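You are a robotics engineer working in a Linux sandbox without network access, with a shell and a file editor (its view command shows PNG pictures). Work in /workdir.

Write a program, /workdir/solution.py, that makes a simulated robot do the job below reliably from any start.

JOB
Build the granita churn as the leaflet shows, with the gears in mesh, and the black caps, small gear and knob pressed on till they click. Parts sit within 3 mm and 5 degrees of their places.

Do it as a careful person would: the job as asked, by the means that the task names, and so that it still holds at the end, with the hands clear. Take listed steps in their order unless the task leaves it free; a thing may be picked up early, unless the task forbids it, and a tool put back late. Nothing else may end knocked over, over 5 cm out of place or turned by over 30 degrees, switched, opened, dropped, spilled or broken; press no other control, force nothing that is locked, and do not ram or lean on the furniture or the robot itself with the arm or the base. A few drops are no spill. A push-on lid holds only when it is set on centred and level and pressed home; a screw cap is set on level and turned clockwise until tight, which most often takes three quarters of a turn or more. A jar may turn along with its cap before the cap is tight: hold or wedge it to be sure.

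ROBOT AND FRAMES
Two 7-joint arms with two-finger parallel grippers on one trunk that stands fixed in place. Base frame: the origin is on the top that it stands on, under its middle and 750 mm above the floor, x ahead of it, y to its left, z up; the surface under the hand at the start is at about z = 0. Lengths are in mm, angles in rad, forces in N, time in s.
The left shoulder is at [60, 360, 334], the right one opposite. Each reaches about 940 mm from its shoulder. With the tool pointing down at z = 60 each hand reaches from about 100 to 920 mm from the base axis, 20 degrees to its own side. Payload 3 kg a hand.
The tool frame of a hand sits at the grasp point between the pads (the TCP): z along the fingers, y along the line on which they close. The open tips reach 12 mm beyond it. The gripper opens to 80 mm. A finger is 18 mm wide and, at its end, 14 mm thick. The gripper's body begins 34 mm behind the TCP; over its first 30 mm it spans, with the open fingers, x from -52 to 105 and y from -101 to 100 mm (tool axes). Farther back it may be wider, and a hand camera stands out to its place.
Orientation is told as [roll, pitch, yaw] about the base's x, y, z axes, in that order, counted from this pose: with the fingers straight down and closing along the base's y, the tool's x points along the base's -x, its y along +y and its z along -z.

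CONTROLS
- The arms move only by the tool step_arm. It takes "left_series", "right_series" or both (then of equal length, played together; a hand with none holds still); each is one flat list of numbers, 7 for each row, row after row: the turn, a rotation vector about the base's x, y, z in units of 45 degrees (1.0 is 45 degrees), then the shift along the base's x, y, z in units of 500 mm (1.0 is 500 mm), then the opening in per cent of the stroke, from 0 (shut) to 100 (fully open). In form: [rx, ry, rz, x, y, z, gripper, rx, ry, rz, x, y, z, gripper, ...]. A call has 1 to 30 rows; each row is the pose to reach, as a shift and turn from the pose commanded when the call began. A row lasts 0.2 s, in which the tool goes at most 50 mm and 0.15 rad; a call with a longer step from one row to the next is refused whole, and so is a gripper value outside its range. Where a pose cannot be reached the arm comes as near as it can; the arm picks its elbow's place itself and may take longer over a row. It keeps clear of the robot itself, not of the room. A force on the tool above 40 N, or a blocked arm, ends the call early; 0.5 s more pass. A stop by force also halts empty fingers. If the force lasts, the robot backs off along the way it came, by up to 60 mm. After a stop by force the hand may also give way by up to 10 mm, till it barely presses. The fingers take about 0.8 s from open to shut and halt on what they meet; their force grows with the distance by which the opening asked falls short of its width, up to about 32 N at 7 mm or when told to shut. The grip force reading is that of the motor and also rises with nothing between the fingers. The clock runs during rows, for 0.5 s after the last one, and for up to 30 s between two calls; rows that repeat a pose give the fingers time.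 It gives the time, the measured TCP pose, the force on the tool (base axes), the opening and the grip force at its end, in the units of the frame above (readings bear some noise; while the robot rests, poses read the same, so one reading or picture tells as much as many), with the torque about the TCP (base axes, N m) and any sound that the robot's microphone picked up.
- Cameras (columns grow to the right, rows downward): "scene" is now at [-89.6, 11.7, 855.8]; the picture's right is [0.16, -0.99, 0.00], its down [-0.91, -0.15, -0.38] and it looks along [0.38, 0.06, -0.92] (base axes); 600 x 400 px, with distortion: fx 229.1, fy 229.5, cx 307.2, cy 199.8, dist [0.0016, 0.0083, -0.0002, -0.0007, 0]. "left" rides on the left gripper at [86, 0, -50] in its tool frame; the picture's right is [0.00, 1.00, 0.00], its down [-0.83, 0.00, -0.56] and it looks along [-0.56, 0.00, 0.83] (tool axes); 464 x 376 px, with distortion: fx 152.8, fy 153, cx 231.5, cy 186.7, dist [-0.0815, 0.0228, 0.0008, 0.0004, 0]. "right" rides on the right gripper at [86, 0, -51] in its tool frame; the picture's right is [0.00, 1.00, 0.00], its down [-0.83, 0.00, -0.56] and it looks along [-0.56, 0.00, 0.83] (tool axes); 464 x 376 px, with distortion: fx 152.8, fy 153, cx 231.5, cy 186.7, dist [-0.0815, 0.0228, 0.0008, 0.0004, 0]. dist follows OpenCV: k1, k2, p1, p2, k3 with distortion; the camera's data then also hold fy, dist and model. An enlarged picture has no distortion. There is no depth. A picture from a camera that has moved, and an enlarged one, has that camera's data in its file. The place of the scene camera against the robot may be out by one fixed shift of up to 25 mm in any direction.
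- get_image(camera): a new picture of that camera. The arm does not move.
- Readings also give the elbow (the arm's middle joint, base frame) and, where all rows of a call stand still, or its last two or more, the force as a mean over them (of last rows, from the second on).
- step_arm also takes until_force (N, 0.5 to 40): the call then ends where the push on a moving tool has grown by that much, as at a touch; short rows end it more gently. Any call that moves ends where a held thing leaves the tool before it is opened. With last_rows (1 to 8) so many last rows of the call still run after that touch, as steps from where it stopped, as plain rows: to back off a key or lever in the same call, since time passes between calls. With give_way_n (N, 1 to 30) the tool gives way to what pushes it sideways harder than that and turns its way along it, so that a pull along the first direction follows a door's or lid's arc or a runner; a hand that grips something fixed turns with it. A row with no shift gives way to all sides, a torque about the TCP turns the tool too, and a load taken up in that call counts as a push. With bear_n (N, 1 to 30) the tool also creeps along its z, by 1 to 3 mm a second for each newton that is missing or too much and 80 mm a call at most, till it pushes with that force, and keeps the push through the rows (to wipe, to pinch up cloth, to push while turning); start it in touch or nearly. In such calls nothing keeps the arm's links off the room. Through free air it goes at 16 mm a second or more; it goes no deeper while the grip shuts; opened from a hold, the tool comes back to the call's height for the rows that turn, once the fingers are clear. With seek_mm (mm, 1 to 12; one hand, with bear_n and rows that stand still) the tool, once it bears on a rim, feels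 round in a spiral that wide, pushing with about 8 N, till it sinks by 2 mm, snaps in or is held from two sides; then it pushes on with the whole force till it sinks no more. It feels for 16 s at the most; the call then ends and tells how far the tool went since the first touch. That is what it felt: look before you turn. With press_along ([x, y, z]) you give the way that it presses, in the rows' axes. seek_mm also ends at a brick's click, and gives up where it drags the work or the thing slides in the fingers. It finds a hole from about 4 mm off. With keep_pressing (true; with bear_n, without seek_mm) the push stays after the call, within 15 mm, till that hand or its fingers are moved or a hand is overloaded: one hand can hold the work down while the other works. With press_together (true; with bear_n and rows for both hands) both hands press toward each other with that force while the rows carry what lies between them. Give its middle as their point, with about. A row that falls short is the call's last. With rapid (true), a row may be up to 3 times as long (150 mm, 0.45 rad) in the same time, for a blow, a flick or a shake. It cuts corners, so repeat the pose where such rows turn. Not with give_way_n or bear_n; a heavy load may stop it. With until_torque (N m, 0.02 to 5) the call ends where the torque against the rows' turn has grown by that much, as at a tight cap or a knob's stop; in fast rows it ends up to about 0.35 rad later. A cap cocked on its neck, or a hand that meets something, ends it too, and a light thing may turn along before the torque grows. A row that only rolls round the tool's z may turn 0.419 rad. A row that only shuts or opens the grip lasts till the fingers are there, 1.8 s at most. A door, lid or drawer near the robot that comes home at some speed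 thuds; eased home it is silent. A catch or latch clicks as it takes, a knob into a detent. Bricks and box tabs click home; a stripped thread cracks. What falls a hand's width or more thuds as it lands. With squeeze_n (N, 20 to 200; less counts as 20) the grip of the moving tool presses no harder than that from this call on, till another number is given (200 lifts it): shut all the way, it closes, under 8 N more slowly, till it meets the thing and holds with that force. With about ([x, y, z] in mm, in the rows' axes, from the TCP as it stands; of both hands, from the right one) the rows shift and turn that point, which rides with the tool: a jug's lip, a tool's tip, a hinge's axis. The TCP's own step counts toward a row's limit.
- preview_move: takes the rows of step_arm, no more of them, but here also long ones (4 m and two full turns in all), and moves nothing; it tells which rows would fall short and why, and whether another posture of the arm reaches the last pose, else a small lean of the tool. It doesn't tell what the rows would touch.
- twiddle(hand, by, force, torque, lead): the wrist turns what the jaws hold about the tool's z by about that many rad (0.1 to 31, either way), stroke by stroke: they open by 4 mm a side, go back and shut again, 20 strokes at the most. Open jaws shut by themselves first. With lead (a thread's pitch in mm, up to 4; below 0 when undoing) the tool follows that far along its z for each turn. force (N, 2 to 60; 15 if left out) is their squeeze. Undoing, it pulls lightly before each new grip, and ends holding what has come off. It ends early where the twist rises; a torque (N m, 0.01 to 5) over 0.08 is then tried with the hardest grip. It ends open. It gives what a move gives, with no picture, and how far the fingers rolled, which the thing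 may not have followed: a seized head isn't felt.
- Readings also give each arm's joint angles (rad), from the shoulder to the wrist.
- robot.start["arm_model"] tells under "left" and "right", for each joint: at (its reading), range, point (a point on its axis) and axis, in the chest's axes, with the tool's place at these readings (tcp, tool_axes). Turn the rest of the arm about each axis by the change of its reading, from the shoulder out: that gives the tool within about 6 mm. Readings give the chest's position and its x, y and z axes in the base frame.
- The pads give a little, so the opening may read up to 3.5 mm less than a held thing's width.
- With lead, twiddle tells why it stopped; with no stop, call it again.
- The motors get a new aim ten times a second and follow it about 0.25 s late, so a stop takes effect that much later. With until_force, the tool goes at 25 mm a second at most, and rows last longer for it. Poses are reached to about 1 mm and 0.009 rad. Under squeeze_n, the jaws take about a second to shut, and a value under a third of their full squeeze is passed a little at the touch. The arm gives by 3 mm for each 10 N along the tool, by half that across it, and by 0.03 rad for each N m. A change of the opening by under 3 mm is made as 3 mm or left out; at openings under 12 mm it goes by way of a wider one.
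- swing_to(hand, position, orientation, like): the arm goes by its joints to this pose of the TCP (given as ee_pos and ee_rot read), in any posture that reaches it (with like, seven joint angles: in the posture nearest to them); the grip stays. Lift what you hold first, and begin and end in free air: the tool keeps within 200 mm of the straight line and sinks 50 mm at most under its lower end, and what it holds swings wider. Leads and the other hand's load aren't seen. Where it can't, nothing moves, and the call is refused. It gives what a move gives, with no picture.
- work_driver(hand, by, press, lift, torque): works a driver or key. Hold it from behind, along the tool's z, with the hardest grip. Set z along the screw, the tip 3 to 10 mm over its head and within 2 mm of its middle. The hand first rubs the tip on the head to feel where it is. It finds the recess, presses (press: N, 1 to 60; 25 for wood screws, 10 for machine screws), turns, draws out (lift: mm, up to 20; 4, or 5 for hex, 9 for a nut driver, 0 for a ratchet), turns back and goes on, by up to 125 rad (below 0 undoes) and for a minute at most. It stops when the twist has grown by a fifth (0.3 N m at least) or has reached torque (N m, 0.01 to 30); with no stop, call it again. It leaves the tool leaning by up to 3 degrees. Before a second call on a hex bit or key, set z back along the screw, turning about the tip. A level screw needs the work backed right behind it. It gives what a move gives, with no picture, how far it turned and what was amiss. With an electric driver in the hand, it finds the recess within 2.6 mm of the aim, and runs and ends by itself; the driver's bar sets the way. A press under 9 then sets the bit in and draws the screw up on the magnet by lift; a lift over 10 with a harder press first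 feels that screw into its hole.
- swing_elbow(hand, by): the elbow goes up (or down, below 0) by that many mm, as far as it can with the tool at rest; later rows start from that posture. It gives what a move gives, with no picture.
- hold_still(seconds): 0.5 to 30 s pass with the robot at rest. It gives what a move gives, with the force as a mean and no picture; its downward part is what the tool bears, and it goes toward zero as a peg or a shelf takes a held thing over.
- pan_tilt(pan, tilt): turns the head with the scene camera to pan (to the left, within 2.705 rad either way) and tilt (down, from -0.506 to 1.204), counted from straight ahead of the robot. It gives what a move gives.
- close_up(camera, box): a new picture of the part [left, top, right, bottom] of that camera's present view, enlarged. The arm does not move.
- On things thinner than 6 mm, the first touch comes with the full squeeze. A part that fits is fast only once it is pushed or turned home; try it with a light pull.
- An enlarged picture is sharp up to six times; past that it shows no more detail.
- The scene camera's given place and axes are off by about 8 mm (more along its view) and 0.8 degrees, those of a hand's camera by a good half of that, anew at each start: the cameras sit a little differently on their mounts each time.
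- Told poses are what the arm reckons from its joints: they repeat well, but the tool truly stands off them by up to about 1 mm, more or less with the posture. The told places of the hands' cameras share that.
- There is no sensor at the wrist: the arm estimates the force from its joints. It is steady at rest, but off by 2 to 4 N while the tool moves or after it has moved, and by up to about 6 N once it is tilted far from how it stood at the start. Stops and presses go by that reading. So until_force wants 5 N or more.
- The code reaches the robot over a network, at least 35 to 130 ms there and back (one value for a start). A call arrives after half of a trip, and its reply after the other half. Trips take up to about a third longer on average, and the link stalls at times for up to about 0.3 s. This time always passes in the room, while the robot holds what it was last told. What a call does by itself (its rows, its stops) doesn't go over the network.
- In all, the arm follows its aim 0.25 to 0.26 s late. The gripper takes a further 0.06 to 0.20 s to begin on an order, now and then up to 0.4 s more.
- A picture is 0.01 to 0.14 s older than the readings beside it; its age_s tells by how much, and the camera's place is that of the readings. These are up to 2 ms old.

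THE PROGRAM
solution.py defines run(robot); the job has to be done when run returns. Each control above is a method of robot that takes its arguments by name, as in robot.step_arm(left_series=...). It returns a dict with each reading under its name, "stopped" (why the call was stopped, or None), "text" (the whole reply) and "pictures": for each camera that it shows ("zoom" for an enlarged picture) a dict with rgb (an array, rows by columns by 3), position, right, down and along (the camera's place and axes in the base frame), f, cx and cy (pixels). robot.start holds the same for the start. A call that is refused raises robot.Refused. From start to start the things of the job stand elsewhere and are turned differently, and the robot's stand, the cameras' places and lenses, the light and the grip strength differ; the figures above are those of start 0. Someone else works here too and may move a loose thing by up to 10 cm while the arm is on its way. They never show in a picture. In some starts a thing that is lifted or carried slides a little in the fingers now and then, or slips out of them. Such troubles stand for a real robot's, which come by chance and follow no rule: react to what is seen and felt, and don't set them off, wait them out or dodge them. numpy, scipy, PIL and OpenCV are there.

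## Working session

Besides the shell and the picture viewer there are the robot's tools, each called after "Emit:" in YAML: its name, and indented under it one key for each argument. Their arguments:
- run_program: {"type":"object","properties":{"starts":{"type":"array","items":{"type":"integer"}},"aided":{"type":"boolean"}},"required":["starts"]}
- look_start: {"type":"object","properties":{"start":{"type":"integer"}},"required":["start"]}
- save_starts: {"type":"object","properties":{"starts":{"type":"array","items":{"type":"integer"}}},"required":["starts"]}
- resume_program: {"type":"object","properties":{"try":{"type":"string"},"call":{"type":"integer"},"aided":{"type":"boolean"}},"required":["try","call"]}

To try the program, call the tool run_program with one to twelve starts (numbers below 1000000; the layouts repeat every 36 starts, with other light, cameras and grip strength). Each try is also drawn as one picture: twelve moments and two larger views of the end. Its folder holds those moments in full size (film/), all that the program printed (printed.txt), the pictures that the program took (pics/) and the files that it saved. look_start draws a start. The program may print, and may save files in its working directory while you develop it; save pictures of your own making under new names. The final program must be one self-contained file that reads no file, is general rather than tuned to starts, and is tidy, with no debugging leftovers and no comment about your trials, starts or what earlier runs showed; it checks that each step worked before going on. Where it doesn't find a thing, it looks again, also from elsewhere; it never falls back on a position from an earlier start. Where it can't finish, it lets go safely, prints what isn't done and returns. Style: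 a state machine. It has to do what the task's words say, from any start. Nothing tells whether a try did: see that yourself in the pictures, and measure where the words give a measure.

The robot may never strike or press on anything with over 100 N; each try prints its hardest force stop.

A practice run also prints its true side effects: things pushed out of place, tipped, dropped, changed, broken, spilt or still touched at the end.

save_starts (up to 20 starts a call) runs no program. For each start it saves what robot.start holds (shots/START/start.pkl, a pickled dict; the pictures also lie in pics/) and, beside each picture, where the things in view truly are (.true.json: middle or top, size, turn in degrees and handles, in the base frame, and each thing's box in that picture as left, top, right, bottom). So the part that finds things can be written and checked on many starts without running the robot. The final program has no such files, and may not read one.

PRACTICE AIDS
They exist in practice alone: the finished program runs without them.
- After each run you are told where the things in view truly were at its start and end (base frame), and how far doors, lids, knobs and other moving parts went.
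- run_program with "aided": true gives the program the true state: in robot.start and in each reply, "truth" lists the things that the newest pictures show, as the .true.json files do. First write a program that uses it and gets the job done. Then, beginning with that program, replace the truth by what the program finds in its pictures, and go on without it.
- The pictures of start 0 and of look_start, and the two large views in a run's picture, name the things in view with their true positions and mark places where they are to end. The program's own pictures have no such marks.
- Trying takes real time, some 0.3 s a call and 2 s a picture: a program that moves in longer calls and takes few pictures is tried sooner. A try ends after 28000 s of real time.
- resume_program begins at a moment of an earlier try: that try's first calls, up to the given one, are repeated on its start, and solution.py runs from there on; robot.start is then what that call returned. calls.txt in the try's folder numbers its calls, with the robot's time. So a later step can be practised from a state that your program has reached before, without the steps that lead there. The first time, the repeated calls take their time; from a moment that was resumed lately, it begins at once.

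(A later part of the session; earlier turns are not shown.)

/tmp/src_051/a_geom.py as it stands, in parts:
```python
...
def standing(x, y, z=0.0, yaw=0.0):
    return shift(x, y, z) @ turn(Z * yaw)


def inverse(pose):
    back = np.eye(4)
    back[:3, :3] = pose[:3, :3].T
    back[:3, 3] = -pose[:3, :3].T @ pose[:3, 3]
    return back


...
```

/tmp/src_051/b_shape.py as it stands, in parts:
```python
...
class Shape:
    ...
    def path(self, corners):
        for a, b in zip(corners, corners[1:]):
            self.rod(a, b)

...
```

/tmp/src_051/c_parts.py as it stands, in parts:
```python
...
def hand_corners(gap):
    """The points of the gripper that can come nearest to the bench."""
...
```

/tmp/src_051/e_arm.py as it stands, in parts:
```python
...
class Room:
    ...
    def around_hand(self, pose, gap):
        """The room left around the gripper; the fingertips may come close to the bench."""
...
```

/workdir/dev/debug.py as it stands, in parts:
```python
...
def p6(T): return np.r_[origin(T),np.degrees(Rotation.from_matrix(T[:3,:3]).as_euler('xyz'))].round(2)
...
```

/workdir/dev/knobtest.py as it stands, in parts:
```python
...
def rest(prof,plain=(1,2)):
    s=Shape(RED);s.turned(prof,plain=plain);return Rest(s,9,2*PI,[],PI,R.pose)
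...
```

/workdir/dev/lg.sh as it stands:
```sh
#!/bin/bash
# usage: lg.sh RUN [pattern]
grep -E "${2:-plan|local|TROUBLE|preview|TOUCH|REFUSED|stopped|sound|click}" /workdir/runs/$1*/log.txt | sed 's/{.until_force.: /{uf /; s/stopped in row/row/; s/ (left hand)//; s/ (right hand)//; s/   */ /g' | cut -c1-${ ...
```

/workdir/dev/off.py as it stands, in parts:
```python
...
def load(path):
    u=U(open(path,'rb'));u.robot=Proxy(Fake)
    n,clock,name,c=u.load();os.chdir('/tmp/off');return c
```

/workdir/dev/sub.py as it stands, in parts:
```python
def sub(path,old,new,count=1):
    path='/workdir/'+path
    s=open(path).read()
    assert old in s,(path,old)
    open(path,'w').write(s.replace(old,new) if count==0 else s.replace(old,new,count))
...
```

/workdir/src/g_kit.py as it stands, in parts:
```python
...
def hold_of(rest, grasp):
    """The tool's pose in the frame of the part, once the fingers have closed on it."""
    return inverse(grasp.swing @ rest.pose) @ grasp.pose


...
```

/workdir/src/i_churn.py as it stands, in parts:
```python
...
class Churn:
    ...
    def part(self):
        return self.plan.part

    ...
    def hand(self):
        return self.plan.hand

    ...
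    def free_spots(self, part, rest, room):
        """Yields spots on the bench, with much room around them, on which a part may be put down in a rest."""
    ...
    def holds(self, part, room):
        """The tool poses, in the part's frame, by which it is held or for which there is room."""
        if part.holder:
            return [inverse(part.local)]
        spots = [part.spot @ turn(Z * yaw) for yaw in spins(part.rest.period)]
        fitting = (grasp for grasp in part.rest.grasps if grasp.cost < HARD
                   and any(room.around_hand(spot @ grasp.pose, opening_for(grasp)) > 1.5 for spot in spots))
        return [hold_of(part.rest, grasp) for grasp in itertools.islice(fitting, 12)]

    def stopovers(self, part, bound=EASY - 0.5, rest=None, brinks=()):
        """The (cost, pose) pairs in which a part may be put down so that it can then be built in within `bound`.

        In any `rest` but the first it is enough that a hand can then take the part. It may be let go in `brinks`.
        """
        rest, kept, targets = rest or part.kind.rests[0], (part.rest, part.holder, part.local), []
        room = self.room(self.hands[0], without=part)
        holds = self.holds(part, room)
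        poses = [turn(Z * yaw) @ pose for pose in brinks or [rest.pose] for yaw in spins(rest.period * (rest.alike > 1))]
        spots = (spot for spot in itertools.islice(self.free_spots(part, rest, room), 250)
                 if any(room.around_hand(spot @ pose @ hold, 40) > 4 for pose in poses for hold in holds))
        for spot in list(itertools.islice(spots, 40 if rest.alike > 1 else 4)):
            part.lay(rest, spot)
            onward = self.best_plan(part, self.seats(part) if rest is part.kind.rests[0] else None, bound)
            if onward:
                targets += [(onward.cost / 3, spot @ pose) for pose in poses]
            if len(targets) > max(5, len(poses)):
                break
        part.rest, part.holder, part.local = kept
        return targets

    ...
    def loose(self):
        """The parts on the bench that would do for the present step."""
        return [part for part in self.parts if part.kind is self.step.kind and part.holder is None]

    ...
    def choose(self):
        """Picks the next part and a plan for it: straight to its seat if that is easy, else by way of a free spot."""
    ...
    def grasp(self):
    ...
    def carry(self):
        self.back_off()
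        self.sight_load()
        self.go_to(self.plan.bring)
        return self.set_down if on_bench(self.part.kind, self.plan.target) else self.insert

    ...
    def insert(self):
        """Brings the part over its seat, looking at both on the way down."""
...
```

```bash
cd /workdir && cat > /tmp/t1.py <<'EOF'
import sys; sys.path.insert(0,'/workdir/dev')
from off import *
c=load('/workdir/runs/052_start247/ck/0420_choose.pkl')
p=c.loose()[0]
room=c.room(c.hands[0],without=p)
spot=standing(330,-100,0,0)
for po in BRIDGE.brinks:
    for g in p.rest.grasps[:60:4]:
        h=hold_of(p.rest,g);T=spot@po@h
        print('    ',round(g.cost,1),p6(T@POINTING_DOWN),[ (round(room.around_hand(T,gap),1), carry(T,hand_corners(gap))[:8,2].min().round(1), carry(T,hand_corners(gap))[8:,2].min().round(1)) for gap in (18,40)])
EOF
python3 /tmp/t1.py; grep -n "def hand_corners" -A16 src/c_parts.py
```

```text
     1.1 [330.   -97.96  26.04 -25.78   0.     0.  ] [(np.float64(-10.9), np.float64(5.3), np.float64(17.1)), (-1.0, np.float64(0.5), np.float64(17.1))]
     1.7 [329.37 -97.28  27.44 -26.24 -10.31   5.04] [(np.float64(-11.0), np.float64(5.3), np.float64(15.4)), (-1.0, np.float64(0.5), np.float64(15.4))]
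     1.8 [310.   -97.96  26.04 -25.78   0.     0.  ] [(np.float64(-10.9), np.float64(5.3), np.float64(17.1)), (-1.0, np.float64(0.5), np.float64(17.1))]
     2.3 [350.63 -97.28  27.44 -26.24  10.31  -5.04] [(np.float64(-5.9), np.float64(5.3), np.float64(15.4)), (-1.0, np.float64(0.5), np.float64(15.4))]
     2.3 [328.76 -96.83  28.37 -27.67 -20.53  10.42] [(np.float64(-9.9), np.float64(5.3), np.float64(12.1)), (-1.0, np.float64(0.5), np.float64(12.1))]
     2.4 [309.37 -97.28  27.44 -26.24 -10.31   5.04] [(np.float64(-10.9), np.float64(5.3), np.float64(15.4)), (-1.0, np.float64(0.5), np.float64(15.4))]
     2.8 [351.24 -96.83  28.37 -27.67  20.53 -10.42] [(np.float64(-16.5), np.float64(5.3), np.float64(12.1)), (-1.0, np.float64(0.5), np.float64(12.1))]
     2.9 [331.69 -96.63  28.78 -30.34  30.56 -16.57] [(np.float64(-12.1), np.float64(5.3), np.float64(7.3)), (-1.0, np.float64(0.5), np.float64(7.3))]
     3.0 [308.76 -96.83  28.37 -27.67 -20.53  10.42] [(np.float64(-10.9), np.float64(5.3), np.float64(12.1)), (-1.0, np.float64(0.5), np.float64(12.1))]
     3.1 [329.37 -97.28  27.44 -26.24 -10.31   5.04] [(np.float64(-11.0), np.float64(5.3), np.float64(15.4)), (-1.0, np.float64(0.5), np.float64(15.4))]
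     3.2 [310.   -97.96  26.04 -25.78   0.     0.  ] [(np.float64(-10.9), np.float64(5.3), np.float64(17.1)), (-1.0, np.float64(0.5), np.float64(17.1))]
     3.2 [268.   -97.96  26.04 -25.78   0.     0.  ] [(np.float64(-10.9), np.float64(5.3), np.float64(17.1)), (-1.0, np.float64(0.5), np.float64(17.1))]
     3.5 [331.24 -96.83  28.37 -27.67  20.53 -10.42] [(np.float64(-6.3), np.float64(5.3), np.float64(12.1)), (-1.0, np.float64(0.5), np.float64(12.1))]
     3.6 [311.69 -96.63  28.78 -30.34  30.56 -16.57] [(np.float64(-6.3), np.float64(5.3), np.float64(7.3)), (-1.0, np.float64(0.5), np.float64(7.3))]
     3.7 [310.63 -97.28  27.44 -26.24  10.31  -5.04] [(np.float64(-11.0), np.float64(5.3), np.float64(15.4)), (-1.0, np.float64(0.5), np.float64(15.4))]
     1.1 [ 330.    -91.87    4.97 -154.22    0.      0.  ] [(np.float64(-106.4), np.float64(5.3), np.float64(-106.4)), (-1.0, np.float64(0.5), np.float64(-106.4))]
     1.7 [ 329.37  -91.19    3.57 -153.76   10.31    5.04] [(np.float64(-107.5), np.float64(2.1), np.float64(-107.5)), (-1.0, np.float64(-2.7), np.float64(-107.5))]
     1.8 [ 310.    -91.87    4.97 -154.22    0.      0.  ] [(np.float64(-106.4), np.float64(5.3), np.float64(-106.4)), (-1.0, np.float64(0.5), np.float64(-106.4))]
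     2.3 [ 350.63  -91.19    3.57 -153.76  -10.31   -5.04] [(np.float64(-107.5), np.float64(2.1), np.float64(-107.5)), (-1.0, np.float64(-2.7), np.float64(-107.5))]
     2.3 [ 328.76  -90.74    2.65 -152.33   20.53   10.42] [(-1.0, np.float64(-1.0), np.float64(-107.1)), (-1.0, np.float64(-5.8), np.float64(-107.1))]
     2.4 [ 309.37  -91.19    3.57 -153.76   10.31    5.04] [(np.float64(-107.5), np.float64(2.1), np.float64(-107.5)), (-1.0, np.float64(-2.7), np.float64(-107.5))]
     2.8 [ 351.24  -90.74    2.65 -152.33  -20.53  -10.42] [(-1.0, np.float64(-1.0), np.float64(-107.1)), (-1.0, np.float64(-5.8), np.float64(-107.1))]
     2.9 [ 331.69  -90.54    2.24 -149.66  -30.56  -16.57] [(-1.0, np.float64(-3.9), np.float64(-113.6)), (-1.0, np.float64(-8.6), np.float64(-113.6))]
     3.0 [ 308.76  -90.74    2.65 -152.33   20.53   10.42] [(-1.0, np.float64(-1.0), np.float64(-107.1)), (-1.0, np.float64(-5.8), np.float64(-107.1))]
     3.1 [ 329.37  -91.19    3.57 -153.76   10.31    5.04] [(np.float64(-107.5), np.float64(2.1), np.float64(-107.5)), (-1.0, np.float64(-2.7), np.float64(-107.5))]
     3.2 [ 310.    -91.87    4.97 -154.22    0.      0.  ] [(np.float64(-106.4), np.float64(5.3), np.float64(-106.4)), (-1.0, np.float64(0.5), np.float64(-106.4))]
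     3.2 [ 268.    -91.87    4.97 -154.22    0.      0.  ] [(np.float64(-106.4), np.float64(5.3), np.float64(-106.4)), (-1.0, np.float64(0.5), np.float64(-106.4))]
     3.5 [ 331.24  -90.74    2.65 -152.33  -20.53  -10.42] [(-1.0, np.float64(-1.0), np.float64(-107.1)), (-1.0, np.float64(-5.8), np.float64(-107.1))]
     3.6 [ 311.69  -90.54    2.24 -149.66  -30.56  -16.57] [(-1.0, np.float64(-3.9), np.float64(-113.6)), (-1.0, np.float64(-8.6), np.float64(-113.6))]
     3.7 [ 310.63  -91.19    3.57 -153.76  -10.31   -5.04] [(np.float64(-107.5), np.float64(2.1), np.float64(-107.5)), (-1.0, np.float64(-2.7), np.float64(-107.5))]
185:def hand_corners(gap):
186-    """The points of the gripper that can come nearest to the bench."""
187-    corners = [(x, side * (gap / 2 + y), 11.7) for x in (9, -9) for y in (0, 14.5) for side in (1, -1)]
188-    corners += [(x, y, z) for x, half, z in ((14, 92, -34.5), (-14, 92, -34.5), (19, 101, -50), (-19, 101, -50),
189-                                             (-52, 17, -44), (-52, 17, -88), (92, 16, -47), (109, 16, -72))
190-                for y in (half, -half)]
191-    return np.vstack([corners, circle(12) * 47 - Z * 101])
192-
```

```bash
cd /workdir && cat > /tmp/e3.py <<'EOF'
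import sys; sys.path.insert(0,'/workdir/dev')
from sub import *
sub('src/i_churn.py','''        """The tool poses, in the part's frame, by which it is held or for which there is room."""
        if part.holder:
            return [inverse(part.local)]''','''        """The (tool pose in the part's frame, width) by which it is held, or those for which there is room."""
        if part.holder:
            return [(inverse(part.local), self.plan.grasp.width)]''')
sub('src/i_churn.py','return [hold_of(part.rest, grasp) for grasp in itertools.islice(fitting, 12)]','return [(hold_of(part.rest, grasp), grasp.width) for grasp in itertools.islice(fitting, 12)]')
sub('src/i_churn.py','''        spots = (spot for spot in itertools.islice(self.free_spots(part, rest, room), 250)
                 if any(room.around_hand(spot @ pose @ hold, 40) > 4 for pose in poses for hold in holds))''','''        spots = (spot for spot in itertools.islice(self.free_spots(part, rest, room), 250) if any(
            room.around_hand(spot @ pose @ hold, width + RELEASE) > 4 for pose in poses for hold, width in holds))''')
EOF
python3 /tmp/e3.py; cat > /tmp/t1.py <<'EOF'
import sys; sys.path.insert(0,'/workdir/dev')
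from off import *
for f in ('0420','0434','0448'):
    c=load(f'/workdir/runs/052_start247/ck/{f}_choose.pkl')
    t=time.time();r=c.choose();pl=c.plan
    print(r.__name__,round(time.time()-t,1),pl.cost,pl.grasp.cost,pl.hand.name,p6(pl.fetch.poses[2]@POINTING_DOWN),p6(pl.bring.poses[2]@POINTING_DOWN),pl.target is not None and p6(pl.target))
EOF
python3 /tmp/t1.py; echo /workdir/runs/050_start247/ck/0407_seek.pkl > dev/resume.txt
```

```text
approach 2.7 4.211292345653325 2.536 right [ 427.95 -207.     26.75    0.      0.     27.02] [ 320.   -197.96   26.04  -25.78    0.      0.  ] [ 320.   -198.99   13.55   64.22    0.      0.  ]
approach 2.3 2.5495982735430776 1.1360000000000001 right [ 426.2  -163.54   28.07  -16.27    0.     27.03] [ 320.   -197.96   26.04  -25.78    0.      0.  ] [ 320.   -198.99   13.55   64.22    0.      0.  ]
approach 2.3 4.294545283922377 1.1360000000000001 right [ 404.08 -124.69   28.61  -32.54   -0.24   26.7 ] [ 320.   -197.96   26.04  -25.78    0.      0.  ] [ 320.   -198.99   13.55   64.22    0.      0.  ]
```

Emit:
resume_program:
  try: "runs/050_start247"
  call: 407
  aided: true

```text
start 247: the program ran to its end; ended at 1031 s after 318 calls; force stops 0; side effects: none; picture: runs/053_start247/film.png
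truly, at the start (base frame, mm): churn stand middle [388.0, -403.0, 82.0], turned -88.0 degrees; chiller pack middle [453.0, -39.0, 47.0], turned 83.0 degrees; chiller pack middle [209.0, -56.0, 47.0], turned 20.0 degrees; chiller pack middle [454.0, -122.0, 47.0], turned 24.0 degrees; chiller pack middle [360.0, -32.0, 47.0], turned -167.0 degrees; freezing can middle [418.0, -231.0, 53.0], turned 73.0 degrees; churn paddle middle [271.0, -764.0, 75.0], turned -15.0 degrees; can lid middle [176.0, -184.0, 14.0], turned -90.0 degrees; gear bridge middle [232.0, -387.0, 13.0], turned -78.0 degrees; large gear middle [350.0, -597.0, 13.0], turned 68.0 degrees; locking cap middle [153.0, -421.0, 9.0], turned -150.0 degrees; locking cap middle [460.0, -675.0, 9.0], turned 73.0 degrees; small gear middle [172.0, -640.0, 11.0], turned 104.0 degrees; crank knob middle [392.0, -678.0, 9.0], turned 110.0 degrees; press spindle middle [425.0, 35.0, 31.0], turned -90.0 degrees; handwheel middle [515.0, 60.0, 9.0], turned -90.0 degrees
truly, at the end (base frame, mm): churn stand middle [423.0, -401.0, 82.0], turned -89.0 degrees; chiller pack middle [423.0, -345.0, 59.0], turned -179.0 degrees; chiller pack middle [424.0, -457.0, 59.0], turned 0.0 degrees; chiller pack middle [367.0, -402.0, 59.0], turned -89.0 degrees; chiller pack middle [478.0, -401.0, 59.0], turned -89.0 degrees; freezing can middle [424.0, -401.0, 65.0], turned -16.0 degrees; churn paddle middle [424.0, -400.0, 91.0], turned 2.0 degrees; can lid middle [424.0, -400.0, 124.0], turned 0.0 degrees; gear bridge middle [424.0, -401.0, 153.0], turned -89.0 degrees; large gear middle [425.0, -437.0, 164.0], turned -95.0 degrees; locking cap middle [422.0, -316.0, 159.0], turned -133.0 degrees; locking cap middle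 [425.0, -486.0, 159.0], turned 58.0 degrees; small gear middle [424.0, -400.0, 162.0], turned -142.0 degrees; crank knob middle [410.0, -436.0, 180.0], turned -36.0 degrees
resumed 629.3 612.5
The churn is built.
real 264 cpu 67 MB 609
```

```bash
cd /workdir && dev/lg.sh 053_start247 "STATE|plan|TROUBLE|identify|NEW gear|anyhow|cand|settle|HELD" 200 | head -50; dev/lg.sh 051_start220 "STATE|plan|TROUBLE|identify|NEW gear|anyhow|cand|settle|HELD|step_|swing" 200 | awk '$1>560' | head -90
```

```text
 629.3 STATE seek 7 bridge calls 407
 615.4 NEW gear bridge [428.0, -210.0, 10.0] 27.0 127 was []
 621.9 cand bridge [(0.89, 4, [427, -207, -153]), (0.89, 2, [427, -207, 27]), (0.62, 2, [462, -189, 27]), (0.62, 2, [398, -222, 27]), (0.54, 0, [427, -206, -153]), (0.44, 1, [429, -209, 27]), (0.42, 3
 621.9 STATE inspect 7 bridge calls 414
 636.2 identify bridge 3 0.86 (2, '', array([ 424.43, -200.06, 17.34, 126.33, 0. , 27.03])) mine [ 426. -203.2 14.7] true [428.0, -210.0, 10.0] yaw 27.0 tilt 127 z [-10.0, 30.0]
 636.2 STATE choose 7 bridge calls 420
 636.2 plan bridge right cost 4.21 grasp 9 2.5 fetch 2.95 [ 428. -207. 27. 0. 0. 27.] bring 1.26 [ 320. -198. 26. -26. 0. 0.] cpu 2.6
 636.2 STATE approach 7 bridge calls 420
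 646.4 settle [-0.05 0.45 0.03] at [ 427.72 -206.6 27.06] 0.76
 646.4 STATE grasp 7 bridge calls 423
 651.7 settle [0.11 0.39 0.06] at [ 427.63 -206.2 27.12] 0.73
 657.2 NEW gear bridge [432.0, -214.0, 15.0] 27.0 89 was [[428, -210, 10]]
 657.2 STATE carry 7 bridge calls 431
 659.9 HELD off gear bridge [ 4.4 -6.7 1.2] tilt 90 90
 662.3 STATE set_down 7 bridge calls 436
 662.3 HELD off gear bridge [ 0.8 -3.8 2.6] tilt 64 64
 671.6 STATE resume 7 bridge calls 444
 671.6 STATE start_search 7 bridge calls 444
 671.6 STATE seek 7 bridge calls 444
 674.6 NEW gear bridge [320.0, -194.0, 13.0] 0.0 0 was [[428, -210, 10], [432, -214, 15]]
 681.1 cand bridge [(0.89, 0, [321, -193, 0]), (0.57, 2, [321, -195, 0]), (0.55, 4, [321, -195, -180]), (0.49, 0, [360, -193, -180]), (0.46, 0, [281, -194, 0]), (0.44, 1, [319, -184, 0]), (0.41, 4, [3
 681.1 STATE inspect 7 bridge calls 451
 695.6 identify bridge 3 0.94 (0, '', array([ 320.91, -193.84, 0. , 0. , 0. , 0.29])) mine [ 320.9 -193.8 12.6] true [320.0, -194.0, 13.0] yaw 0.0 tilt 0 z [0.0, 26.0]
 695.6 STATE choose 7 bridge calls 457
 695.6 plan bridge right cost 2.43 grasp 30 1.0 fetch 1.08 [ 324. -194. 16. -0. 23. 0.] bring 1.35 [ 424. -404. 156. 0. 23. -89.] cpu 0.2
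 695.6 STATE approach 7 bridge calls 457
 703.9 settle [0.05 0.29 0.03] at [ 320.96 -193.54 0.31] 0.96
 703.9 STATE grasp 7 bridge calls 460
 709.7 settle [ 0.07 0.23 -0.02] at [ 321.03 -193.31 0.29] 0.95
 713.7 STATE carry 7 bridge calls 467
 719.8 STATE insert 7 bridge calls 473
 724.2 STATE lower 7 bridge calls 482
 727.7 STATE press 7 bridge calls 484
 729.9 STATE release 7 bridge calls 485
 733.3 STATE check 7 bridge calls 488
 735.9 NEW gear bridge [424.0, -401.0, 153.0] -89.0 0 was [[428, -210, 10], [432, -214, 15], [320, -194, 13]]
 738.4 STATE choose 8 bridge calls 495
 738.4 plan cap right cost 1.86 grasp 19 0.0 fetch 0.21 [ 461. -675. 14. 0. 0. 30.] bring 1.65 [ 425. -485. 164. 0. 0. 16.] cpu 0.6
 738.4 STATE approach 8 cap calls 495
 742.8 settle [0.39 1.01 0. ] at [ 460.73 -673.72 30. ] 0.84
 742.8 STATE grasp 8 cap calls 499
 748.5 settle [-0.18 -0.23 0. ] at [ 460.69 -674.01 30. ] 0.89
 752.2 STATE carry 8 cap calls 506
 757.2 STATE insert 8 cap calls 511
 760.4 STATE lower 8 cap calls 518
 763.4 STATE press 8 cap calls 520
 765.8 STATE release 8 cap calls 521
 769.3 STATE check 8 cap calls 524
 774.1 STATE choose 9 cap calls 531
 774.1 STATE make_room 9 cap calls 531
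 560.6 step_ r (9, [-0.0, -0.0, -10.3], 0) {uf 10} -> [307.4, -56.9, 136.2] F [-0.6, 0.0, -1.2] gap 26.2 row 8: TOUCH 
 560.6 STATE centre 6 lid calls 397
 561.5 step_ r (1, [-0.5, 0.4, 0.6], 0) -> [306.6, -56.6, 136.2] F [0.9, 0.4, -1.8] gap 26.2 
 561.5 STATE release 6 lid calls 398
 562.5 step_ r (1, [0.0, 0.0, 0.0], 36) -> [306.5, -56.7, 136.1] F [0.1, 0.1, -1.9] gap 36.3 
 564.4 step_ r (6, [0.0, 0.0, 65.4], 36) -> [306.3, -57.0, 202.6] F [-1.6, -0.9, -4.3] gap 36.3 
 565.4 step_ r (2, [0.4, -0.7, 33.8], 36) -> [307.0, -57.7, 235.9] F [-0.2, -0.3, -1.5] gap 36.3 
 565.4 STATE check 6 lid calls 401
 566.6 step_ r (1, [0.0, 0.0, 0.0], 80) -> [306.9, -57.6, 235.9] F [0.1, 1.5, 0.5] gap 79.9 
 568.0 swing r -> [306.5, -58.6, 260.2] F [-0.3, 0.5, -2.4] gap 79.9 
 576.1 swing r -> [306.4, -58.4, 260.1] F [2.6, 1.3, -0.7] gap 79.9 
 576.1 STATE choose 7 lid calls 408
 576.1 plan bridge left cost 8.7 grasp 8 5.6 fetch 7.78 [ 177. -106. 25. 0. -11. 48.] bring 0.63 [337. 179. 25. 0. -11. 135.] cpu 4.3
 576.1 STATE approach 7 bridge calls 408
 583.6 swing r -> [445.7, -318.4, 433.9] F [-1.9, 1.9, -0.8] gap 79.9 
 586.1 swing r -> [280.1, -559.9, 600.5] F [1.1, 2.3, -1.3] gap 79.9 
 590.2 swing l -> [467.7, 269.3, 391.5] F [1.0, -1.2, -0.3] gap 80.1 
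 592.6 swing l -> [274.5, -79.4, 266.7] F [-0.1, -2.0, -1.1] gap 80.1 
 594.3 swing l -> [176.9, -105.7, 155.0] F [1.4, -0.3, 0.0] gap 80.1 
 594.3 settle [-1.79 1.06 -0.06] at [176.8 -66.86 -87.13] 0.94
 594.3 STATE grasp 7 bridge calls 415
 596.3 step_ l (1, [0.0, 0.0, 0.0], 20) -> [177.1, -105.6, 155.0] F [1.4, -0.1, 0.0] gap 19.8 
 600.7 step_ l (4, [1.1, 1.3, -95.2], 20) {uf 16.0} -> [177.7, -104.7, 59.7] F [1.5, -1.1, -0.2] gap 19.8 
 600.7 settle [-1.14 0.18 0.07] at [176.93 -65.72 -87.05] 0.83
 602.9 step_ l (5, [0.6, 1.6, -29.9], 20) {uf 8.0} -> [178.2, -103.1, 29.5] F [0.2, -0.7, 0.6] gap 19.8 
 603.9 step_ l (2, [0.1, -0.0, -4.7], 20) -> [179.0, -102.9, 25.4] F [1.0, -1.4, 0.9] gap 19.8 
 605.0 step_ l (1, [0.0, 0.0, 0.0], 0) -> [179.0, -102.9, 25.3] F [1.1, -1.4, 1.0] gap 7.0 
 605.0 STATE carry 7 bridge calls 422
 606.4 step_ l (3, [0.0, 0.0, 34.5], 0) -> [178.7, -102.7, 59.3] F [0.1, -1.0, -1.3] gap 7.0 
 608.0 step_ l (4, [-1.5, -3.4, 95.5], 0) -> [177.0, -106.4, 154.7] F [0.2, -2.1, -1.0] gap 7.0 
 608.0 TROUBLE the left arm found no clear way
 608.0 STATE recover 7 bridge calls 425
 608.0 STATE route 7 bridge calls 425
 608.0 plan bridge left cost 8.7 grasp 8 5.6 fetch 7.78 [ 177. -106. 25. 0. -11. 48.] bring 1.77 [305. -96. 166. 0. -12. 43.] cpu 0.0
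 608.0 STATE carry 7 bridge calls 425
 608.0 TROUBLE the left arm found no clear way
 608.0 STATE recover 7 bridge calls 426
 608.0 STATE route 7 bridge calls 426
 608.0 plan bridge left cost 8.7 grasp 8 5.6 fetch 7.78 [ 177. -106. 25. 0. -11. 48.] bring 0.89 [ 360. -343. 25. 0. -12. -135.] cpu 1.9
 608.0 STATE carry 7 bridge calls 426
 672.7 swing l -> [253.9, -118.2, 242.5] F [0.2, -1.1, -0.7] gap 7.0 
 674.4 swing l -> [306.5, -122.7, 263.6] F [-0.2, -0.9, -1.9] gap 7.0 
 677.2 swing l -> [359.9, -342.9, 155.1] F [2.0, -0.8, -0.7] gap 7.0 
 677.2 STATE set_down 7 bridge calls 431
 679.3 step_ l (4, [0.1, 0.0, -94.9], 0) -> [360.0, -342.6, 61.0] F [1.8, -2.1, 1.2] gap 7.0 
 681.1 step_ l (6, [-0.0, -0.0, -30.0], 0) {uf 7.0} -> [359.7, -342.8, 30.1] F [0.9, -0.2, -1.2] gap 7.0 
 683.3 step_ l (6, [-0.0, -0.0, -7.0], 0) {uf 5} -> [360.4, -342.6, 25.6] F [1.2, -0.6, 0.4] gap 7.0 row 6: TOUCH 
 684.4 step_ l (1, [0.0, 0.0, 0.0], 16) -> [360.2, -342.7, 25.5] F [1.2, -0.8, 0.5] gap 16.9 
 685.6 step_ l (3, [0.0, 0.0, 34.5], 16) -> [359.6, -342.4, 59.8] F [1.6, -1.0, 0.5] gap 16.9 
 687.1 step_ l (4, [0.3, -0.5, 95.2], 16) -> [360.3, -342.5, 155.0] F [1.3, -0.4, 0.3] gap 16.9 
 687.1 STATE choose 7 bridge calls 438
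 687.1 plan bridge left cost 2.37 grasp 30 0.5 fetch 1.23 [ 360. -377. 15. -0. 11. 90.] bring 1.13 [306. -61. 155. 0. 11. -92.] cpu 0.2
 687.1 STATE approach 7 bridge calls 438
 690.9 swing l -> [359.7, -377.0, 144.5] F [1.2, -2.0, 1.1] gap 16.9 
 692.5 step_ l (1, [0.0, 0.0, 0.0], 80) -> [359.6, -376.9, 144.9] F [0.4, -1.7, 1.0] gap 80.1 
 692.5 NEW gear bridge [361.0, -379.0, 13.0] 90.0 0 was [[176, -67, 13]]
 692.5 settle [ 1.91 -1.16 -0.12] at [ 361.16 -378.09 89.88] 0.93
 692.5 STATE grasp 7 bridge calls 442
 694.0 step_ l (1, [0.0, 0.0, 0.0], 42) -> [359.6, -376.9, 144.8] F [0.4, -1.7, 1.1] gap 42.0 
 698.4 step_ l (4, [1.6, 1.6, -94.9], 42) {uf 16.0} -> [362.1, -375.6, 50.4] F [0.6, -1.6, 0.0] gap 42.0 
 698.4 settle [ 0.29 0.41 -0.04] at [ 360.75 -377.8 89.84] 0.91
 700.5 step_ l (6, [-1.3, 0.6, -30.5], 42) {uf 8.0} -> [360.6, -374.5, 19.2] F [0.7, -1.1, 0.3] gap 42.0 
 701.5 step_ l (2, [0.2, -0.5, -4.3], 42) -> [360.1, -375.6, 15.9] F [2.7, -0.6, 0.0] gap 42.0 
 702.8 step_ l (1, [0.0, 0.0, 0.0], 0) -> [360.4, -375.8, 15.9] F [2.0, -1.0, 0.6] gap 29.7 
 702.8 STATE carry 7 bridge calls 449
 704.2 step_ l (3, [0.0, 0.0, 34.0], 0) -> [360.1, -375.5, 48.6] F [1.0, -0.7, -1.1] gap 29.7 
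 705.9 step_ l (4, [-0.1, -1.7, 96.3], 0) -> [360.0, -376.4, 145.6] F [1.9, -1.1, 0.6] gap 0.0 row 4: the held thing left the tool {'heard': 'thud'}
 705.9 TROUBLE the left hand has lost its load
 705.9 STATE recover 7 bridge calls 451
 707.5 step_ l (1, [0.0, 0.0, 0.0], 39) -> [360.0, -376.4, 145.5] F [2.0, -1.1, 0.5] gap 38.9 
 707.5 STATE resume 7 bridge calls 452
 707.5 STATE start_search 7 bridge calls 452
 707.5 STATE seek 7 bridge calls 452
 711.7 swing l -> [527.0, -33.3, 369.9] F [2.2, -1.9, 0.1] gap 38.9 
 714.4 swing l -> [259.6, 490.1, 619.8] F [1.5, -0.9, -0.6] gap 38.9 
 716.6 swing r -> [360.7, -378.4, 299.7] F [0.4, -1.5, 0.0] gap 79.9 
 716.6 NEW gear bridge [348.0, -380.0, 10.0] 99.0 127 was [[176, -67, 13], [361, -379, 13]]
 719.4 swing r -> [360.5, -378.5, 299.7] F [-0.6, 0.6, -1.1] gap 79.9 
 723.6 swing r -> [360.3, -378.5, 299.8] F [0.6, 1.3, -1.8] gap 79.9 
 723.6 cand bridge [(0.52, 0, [356, -380, 99]), (0.39, 0, [362, -416, 99]), (0.33, 0, [350, -339, -82]), (0.28, 0, [531, -178, 91]), (0.25, 0, [345, -306, -81])]
 723.6 anyhow 0.71 0 PROPPED [ 351.01 -380.26 12.3 50.67 -0.37 98.63]
 723.6 STATE inspect 7 bridge calls 460
 731.4 swing r -> [355.2, -377.4, 160.9] F [1.7, 0.9, 0.4] gap 79.9 
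 734.2 swing r -> [355.3, -377.4, 161.2] F [1.9, 0.9, 0.1] gap 79.9 
 738.3 swing r -> [355.3, -378.1, 160.6] F [2.3, -0.5, -0.2] gap 79.9 
 738.3 anyhow 0.8 0 PROPPED [ 357.45 -379.15 17.6 -128.18 0.03 98.58]
 738.3 identify bridge 3 0.8 (0, 'PROPPED', array([ 357.45, -379.15, 17.6 , -128.18, 0.03, 98.58])) mine [ 353.8 -379.8 14.6] true [348.0, -380.0, 10.0] yaw 99.0 tilt 127 z [-10.0, 30.0]
 738.3 STATE choose 7 bridge calls 466
 738.3 STATE make_room 7 bridge calls 466
 738.3 STATE trim_margins 7 bridge calls 466
```

Emit:
run_program:
  starts: [223,216,217,227,228,229,230]
  aided: true

```text
start 223: the program ran to its end; ended at 783 s after 644 calls; force stops 0; side effects: none; picture: runs/054_start223/film.png
truly, at the start (base frame, mm): churn stand middle [354.0, -223.0, 82.0], turned -92.0 degrees; chiller pack middle [305.0, -30.0, 47.0], turned 54.0 degrees; chiller pack middle [234.0, 105.0, 47.0], turned -120.0 degrees; chiller pack middle [311.0, 176.0, 47.0], turned -5.0 degrees; chiller pack middle [512.0, 113.0, 47.0], turned -171.0 degrees; freezing can middle [408.0, 24.0, 53.0], turned -80.0 degrees; churn paddle middle [371.0, -536.0, 75.0], turned -179.0 degrees; can lid middle [103.0, -92.0, 14.0], turned -12.0 degrees; gear bridge middle [236.0, -213.0, 13.0], turned -90.0 degrees; large gear middle [128.0, -220.0, 13.0], turned 25.0 degrees; locking cap middle [347.0, -466.0, 9.0], turned -25.0 degrees; small gear middle [356.0, -356.0, 11.0], turned 61.0 degrees; crank knob middle [275.0, -412.0, 9.0], turned -9.0 degrees; leaflet middle [574.0, -187.0, 133.0], turned -90.0 degrees; press spindle middle [425.0, 235.0, 31.0], turned -90.0 degrees; handwheel middle [515.0, 260.0, 9.0], turned -90.0 degrees
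truly, at the end (base frame, mm): churn stand middle [354.0, -223.0, 82.0], turned -92.0 degrees; chiller pack middle [298.0, -221.0, 59.0], turned 88.0 degrees; chiller pack middle [411.0, -224.0, 59.0], turned -92.0 degrees; chiller pack middle [357.0, -166.0, 59.0], turned -2.0 degrees; chiller pack middle [353.0, -280.0, 59.0], turned -2.0 degrees; freezing can middle [354.0, -222.0, 65.0], turned 71.0 degrees; can lid middle [355.0, -222.0, 124.0], turned -13.0 degrees; gear bridge middle [355.0, -223.0, 153.0], turned -92.0 degrees; large gear middle [354.0, -260.0, 164.0], turned -88.0 degrees; locking cap middle [352.0, -308.0, 159.0], turned 3.0 degrees; locking cap middle [357.0, -138.0, 159.0], turned 48.0 degrees; small gear middle [355.0, -222.0, 162.0], turned 176.0 degrees; crank knob middle [339.0, -260.0, 180.0], turned 24.0 degrees
The churn is built.
real 528 cpu 76 MB 889

start 216: the program ran to its end; ended at 814 s after 653 calls; force stops 0; side effects: none; picture: runs/054_start216/film.png
truly, at the start (base frame, mm): churn stand middle [391.0, 16.0, 82.0], turned -91.0 degrees; chiller pack middle [246.0, 17.0, 47.0], turned -96.0 degrees; chiller pack middle [402.0, 329.0, 47.0], turned 159.0 degrees; chiller pack middle [260.0, 122.0, 47.0], turned -88.0 degrees; chiller pack middle [153.0, 188.0, 47.0], turned 117.0 degrees; freezing can middle [433.0, 212.0, 53.0], turned 134.0 degrees; churn paddle middle [455.0, -192.0, 75.0], turned -15.0 degrees; can lid middle [204.0, 337.0, 14.0], turned 14.0 degrees; gear bridge middle [147.0, 20.0, 13.0], turned -114.0 degrees; large gear middle [233.0, -217.0, 13.0], turned -87.0 degrees; locking cap middle [221.0, -106.0, 9.0], turned -68.0 degrees; locking cap middle [55.0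, -239.0, 9.0], turned -131.0 degrees; small gear middle [351.0, -253.0, 11.0], turned 113.0 degrees; crank knob middle [276.0, -315.0, 9.0], turned -19.0 degrees; leaflet middle [621.0, 86.0, 133.0], turned -89.0 degrees; granita pot middle [280.0, -565.0, 28.0], turned -90.0 degrees
truly, at the end (base frame, mm): churn stand middle [391.0, 16.0, 82.0], turned -91.0 degrees; chiller pack middle [335.0, 17.0, 59.0], turned -90.0 degrees; chiller pack middle [448.0, 15.0, 59.0], turned 88.0 degrees; chiller pack middle [392.0, -40.0, 59.0], turned -1.0 degrees; chiller pack middle [392.0, 73.0, 59.0], turned 180.0 degrees; freezing can middle [392.0, 16.0, 65.0], turned 121.0 degrees; churn paddle middle [392.0, 17.0, 91.0], turned 0.0 degrees; can lid middle [391.0, 17.0, 124.0], turned 57.0 degrees; gear bridge middle [392.0, 17.0, 153.0], turned -90.0 degrees; large gear middle [392.0, -20.0, 164.0], turned -95.0 degrees; locking cap middle [391.0, -69.0, 159.0], turned -39.0 degrees; locking cap middle [393.0, 101.0, 159.0], turned 96.0 degrees; small gear middle [392.0, 17.0, 162.0], turned 72.0 degrees; crank knob middle [377.0, -19.0, 180.0], turned -40.0 degrees
carry: the right hand has lost its load
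The churn is built.
real 532 cpu 86 MB 783

start 217: the program ran to its end; ended at 824 s after 656 calls; force stops 0; side effects: none; picture: runs/054_start217/film.png
truly, at the start (base frame, mm): churn stand middle [362.0, 7.0, 82.0], turned -83.0 degrees; chiller pack middle [112.0, 184.0, 47.0], turned 65.0 degrees; chiller pack middle [309.0, 307.0, 47.0], turned 12.0 degrees; chiller pack middle [488.0, 148.0, 47.0], turned 101.0 degrees; chiller pack middle [394.0, 274.0, 47.0], turned 175.0 degrees; freezing can middle [394.0, 181.0, 53.0], turned -104.0 degrees; churn paddle middle [451.0, -220.0, 75.0], turned 167.0 degrees; can lid middle [256.0, 219.0, 14.0], turned -84.0 degrees; gear bridge middle [241.0, 11.0, 13.0], turned -88.0 degrees; large gear middle [450.0, -318.0, 13.0], turned -133.0 degrees; locking cap middle [259.0, -204.0, 9.0], turned 44.0 degrees; locking cap middle [296.0, -363.0, 9.0], turned 70.0 degrees; small gear middle [187.0, -151.0, 11.0], turned -44.0 degrees; crank knob middle [187.0, -58.0, 9.0], turned 124.0 degrees; leaflet middle [632.0, 20.0, 133.0], turned -90.0 degrees; granita pot middle [280.0, -565.0, 28.0], turned -90.0 degrees
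truly, at the end (base frame, mm): churn stand middle [362.0, 7.0, 82.0], turned -83.0 degrees; chiller pack middle [354.0, 63.0, 59.0], turned 8.0 degrees; chiller pack middle [419.0, 14.0, 59.0], turned 97.0 degrees; chiller pack middle [306.0, 0.0, 59.0], turned -83.0 degrees; chiller pack middle [369.0, -48.0, 59.0], turned -173.0 degrees; freezing can middle [362.0, 6.0, 65.0], turned -50.0 degrees; churn paddle middle [363.0, 6.0, 91.0], turned 7.0 degrees; can lid middle [362.0, 6.0, 124.0], turned -122.0 degrees; gear bridge middle [362.0, 6.0, 153.0], turned -82.0 degrees; large gear middle [367.0, -30.0, 164.0], turned -82.0 degrees; locking cap middle [373.0, -77.0, 159.0], turned -10.0 degrees; locking cap middle [351.0, 92.0, 159.0], turned 32.0 degrees; small gear middle [363.0, 6.0, 162.0], turned 98.0 degrees; crank knob middle [352.0, -33.0, 180.0], turned 15.0 degrees
The churn is built.
real 547 cpu 89 MB 990

start 227: the program ran to its end; ended at 907 s after 686 calls; force stops 0; side effects: none; picture: runs/054_start227/film.png
truly, at the start (base frame, mm): churn stand middle [385.0, -69.0, 82.0], turned -86.0 degrees; chiller pack middle [174.0, 129.0, 47.0], turned 88.0 degrees; chiller pack middle [118.0, -33.0, 47.0], turned -30.0 degrees; chiller pack middle [411.0, 207.0, 47.0], turned -151.0 degrees; chiller pack middle [330.0, 290.0, 47.0], turned -141.0 degrees; freezing can middle [386.0, 107.0, 53.0], turned 110.0 degrees; churn paddle middle [266.0, -300.0, 75.0], turned -176.0 degrees; can lid middle [244.0, 6.0, 14.0], turned -91.0 degrees; gear bridge middle [140.0, -130.0, 13.0], turned 177.0 degrees; large gear middle [389.0, -260.0, 13.0], turned 51.0 degrees; locking cap middle [432.0, -406.0, 9.0], turned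 98.0 degrees; locking cap middle [471.0, -347.0, 9.0], turned 161.0 degrees; small gear middle [89.0, -225.0, 11.0], turned 69.0 degrees; crank knob middle [239.0, -383.0, 9.0], turned -9.0 degrees; leaflet middle [587.0, -41.0, 133.0], turned -90.0 degrees; granita pot middle [280.0, -665.0, 28.0], turned -90.0 degrees
truly, at the end (base frame, mm): churn stand middle [385.0, -69.0, 82.0], turned -86.0 degrees; chiller pack middle [329.0, -72.0, 59.0], turned -86.0 degrees; chiller pack middle [381.0, -13.0, 59.0], turned 4.0 degrees; chiller pack middle [390.0, -125.0, 59.0], turned -176.0 degrees; chiller pack middle [442.0, -65.0, 59.0], turned 94.0 degrees; freezing can middle [386.0, -70.0, 65.0], turned 24.0 degrees; churn paddle middle [385.0, -69.0, 91.0], turned 94.0 degrees; can lid middle [385.0, -69.0, 124.0], turned -147.0 degrees; gear bridge middle [385.0, -69.0, 153.0], turned -86.0 degrees; large gear middle [388.0, -105.0, 164.0], turned -85.0 degrees; locking cap middle [380.0, 16.0, 159.0], turned 117.0 degrees; locking cap middle [391.0, -154.0, 159.0], turned 134.0 degrees; small gear middle [385.0, -69.0, 162.0], turned 65.0 degrees; crank knob middle [373.0, -107.0, 180.0], turned 2.0 degrees
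carry: the left hand has lost its load
The churn is built.
real 582 cpu 84 MB 890

start 228: the program ran to its end; ended at 802 s after 614 calls; force stops 0; side effects: none; picture: runs/054_start228/film.png
truly, at the start (base frame, mm): churn stand middle [369.0, -130.0, 82.0], turned -90.0 degrees; chiller pack middle [154.0, -23.0, 47.0], turned 153.0 degrees; chiller pack middle [275.0, 211.0, 47.0], turned 130.0 degrees; chiller pack middle [451.0, 51.0, 47.0], turned 8.0 degrees; chiller pack middle [526.0, 223.0, 47.0], turned 110.0 degrees; freezing can middle [355.0, 46.0, 53.0], turned -8.0 degrees; churn paddle middle [300.0, -426.0, 75.0], turned -27.0 degrees; can lid middle [183.0, 90.0, 14.0], turned -102.0 degrees; gear bridge middle [143.0, -164.0, 13.0], turned -117.0 degrees; large gear middle [449.0, -284.0, 13.0], turned -102.0 degrees; locking cap middle [267.0, -506.0, 9.0], turned -47.0 degrees; locking cap middle [210.0, -304.0, 9.0], turned 87.0 degrees; small gear middle [366.0, -541.0, 11.0], turned 91.0 degrees; crank knob middle [465.0, -371.0, 9.0], turned 141.0 degrees; leaflet middle [614.0, -87.0, 133.0], turned -95.0 degrees; granita pot middle [280.0, -715.0, 28.0], turned -90.0 degrees
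truly, at the end (base frame, mm): churn stand middle [369.0, -130.0, 82.0], turned -90.0 degrees; chiller pack middle [370.0, -73.0, 59.0], turned 0.0 degrees; chiller pack middle [371.0, -187.0, 59.0], turned 0.0 degrees; chiller pack middle [427.0, -130.0, 59.0], turned -90.0 degrees; chiller pack middle [314.0, -130.0, 59.0], turned 90.0 degrees; freezing can middle [370.0, -130.0, 65.0], turned -112.0 degrees; can lid middle [371.0, -129.0, 124.0], turned -101.0 degrees; gear bridge middle [371.0, -129.0, 153.0], turned -90.0 degrees; large gear middle [371.0, -166.0, 164.0], turned -94.0 degrees; locking cap middle [370.0, -215.0, 159.0], turned 45.0 degrees; locking cap middle [370.0, -45.0, 159.0], turned -14.0 degrees; small gear middle [372.0, -129.0, 162.0], turned -119.0 degrees; crank knob middle [356.0, -165.0, 180.0], turned -24.0 degrees
The churn is built.
real 523 cpu 84 MB 876

start 229: the program ran to its end; ended at 796 s after 637 calls; force stops 0; side effects: none; picture: runs/054_start229/film.png
truly, at the start (base frame, mm): churn stand middle [391.0, -111.0, 82.0], turned 3.0 degrees; chiller pack middle [290.0, 57.0, 47.0], turned 92.0 degrees; chiller pack middle [333.0, 64.0, 47.0], turned -101.0 degrees; chiller pack middle [209.0, 81.0, 47.0], turned 39.0 degrees; chiller pack middle [384.0, 209.0, 47.0], turned 64.0 degrees; freezing can middle [462.0, 48.0, 53.0], turned 173.0 degrees; churn paddle middle [448.0, -379.0, 75.0], turned -109.0 degrees; can lid middle [116.0, -68.0, 14.0], turned 106.0 degrees; gear bridge middle [258.0, -121.0, 13.0], turned -91.0 degrees; large gear middle [156.0, -211.0, 13.0], turned 120.0 degrees; locking cap middle [316.0, -232.0, 9.0], turned -143.0 degrees; locking cap middle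 [397.0, -463.0, 9.0], turned -59.0 degrees; small gear middle [300.0, -289.0, 11.0], turned 63.0 degrees; crank knob middle [278.0, -408.0, 9.0], turned 72.0 degrees; leaflet middle [632.0, -130.0, 133.0], turned -90.0 degrees; granita pot middle [280.0, -715.0, 28.0], turned -90.0 degrees
truly, at the end (base frame, mm): churn stand middle [391.0, -111.0, 82.0], turned 3.0 degrees; chiller pack middle [388.0, -54.0, 59.0], turned 3.0 degrees; chiller pack middle [335.0, -112.0, 59.0], turned -87.0 degrees; chiller pack middle [447.0, -107.0, 59.0], turned 93.0 degrees; chiller pack middle [393.0, -166.0, 59.0], turned 3.0 degrees; freezing can middle [392.0, -111.0, 65.0], turned 29.0 degrees; churn paddle middle [390.0, -110.0, 91.0], turned 3.0 degrees; can lid middle [391.0, -111.0, 124.0], turned -130.0 degrees; gear bridge middle [390.0, -111.0, 153.0], turned 3.0 degrees; large gear middle [427.0, -109.0, 164.0], turned 3.0 degrees; locking cap middle [306.0, -115.0, 159.0], turned -155.0 degrees; locking cap middle [476.0, -106.0, 159.0], turned -150.0 degrees; small gear middle [390.0, -110.0, 162.0], turned -86.0 degrees; crank knob middle [428.0, -125.0, 180.0], turned 55.0 degrees
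grasp: the large gear is not where it was
The churn is built.
real 514 cpu 73 MB 733

start 230: the program ran to its end; ended at 952 s after 683 calls; force stops 0; side effects: none; picture: runs/054_start230/film.png
truly, at the start (base frame, mm): churn stand middle [392.0, 3.0, 82.0], turned -83.0 degrees; chiller pack middle [244.0, -16.0, 47.0], turned -179.0 degrees; chiller pack middle [300.0, 300.0, 47.0], turned 11.0 degrees; chiller pack middle [130.0, 204.0, 47.0], turned 128.0 degrees; chiller pack middle [472.0, 302.0, 47.0], turned -84.0 degrees; freezing can middle [413.0, 173.0, 53.0], turned -95.0 degrees; churn paddle middle [371.0, -265.0, 75.0], turned -157.0 degrees; can lid middle [278.0, 171.0, 14.0], turned -83.0 degrees; gear bridge middle [118.0, -14.0, 13.0], turned -92.0 degrees; large gear middle [207.0, -321.0, 13.0], turned 117.0 degrees; locking cap middle [269.0, -65.0, 9.0], turned 165.0 degrees; locking cap middle [266.0, -235.0, 9.0], turned -160.0 degrees; small gear middle [345.0, -134.0, 11.0], turned -87.0 degrees; crank knob middle [226.0, -173.0, 9.0], turned 108.0 degrees; leaflet middle [622.0, -49.0, 133.0], turned -89.0 degrees
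truly, at the end (base frame, mm): churn stand middle [392.0, 3.0, 82.0], turned -83.0 degrees; chiller pack middle [399.0, -53.0, 59.0], turned -174.0 degrees; chiller pack middle [449.0, 11.0, 59.0], turned 97.0 degrees; chiller pack middle [387.0, 59.0, 59.0], turned -174.0 degrees; chiller pack middle [337.0, -2.0, 59.0], turned -83.0 degrees; freezing can middle [394.0, 4.0, 65.0], turned 17.0 degrees; churn paddle middle [394.0, 3.0, 91.0], turned -83.0 degrees; can lid middle [394.0, 3.0, 124.0], turned -106.0 degrees; gear bridge middle [394.0, 4.0, 153.0], turned -84.0 degrees; large gear middle [398.0, -32.0, 164.0], turned -82.0 degrees; locking cap middle [383.0, 88.0, 159.0], turned 82.0 degrees; locking cap middle [403.0, -81.0, 159.0], turned 131.0 degrees; small gear middle [394.0, 3.0, 162.0], turned -56.0 degrees; crank knob middle [383.0, -35.0, 180.0], turned -21.0 degrees
grasp: the lid is not where it was
The churn is built.
real 603 cpu 105 MB 861
```

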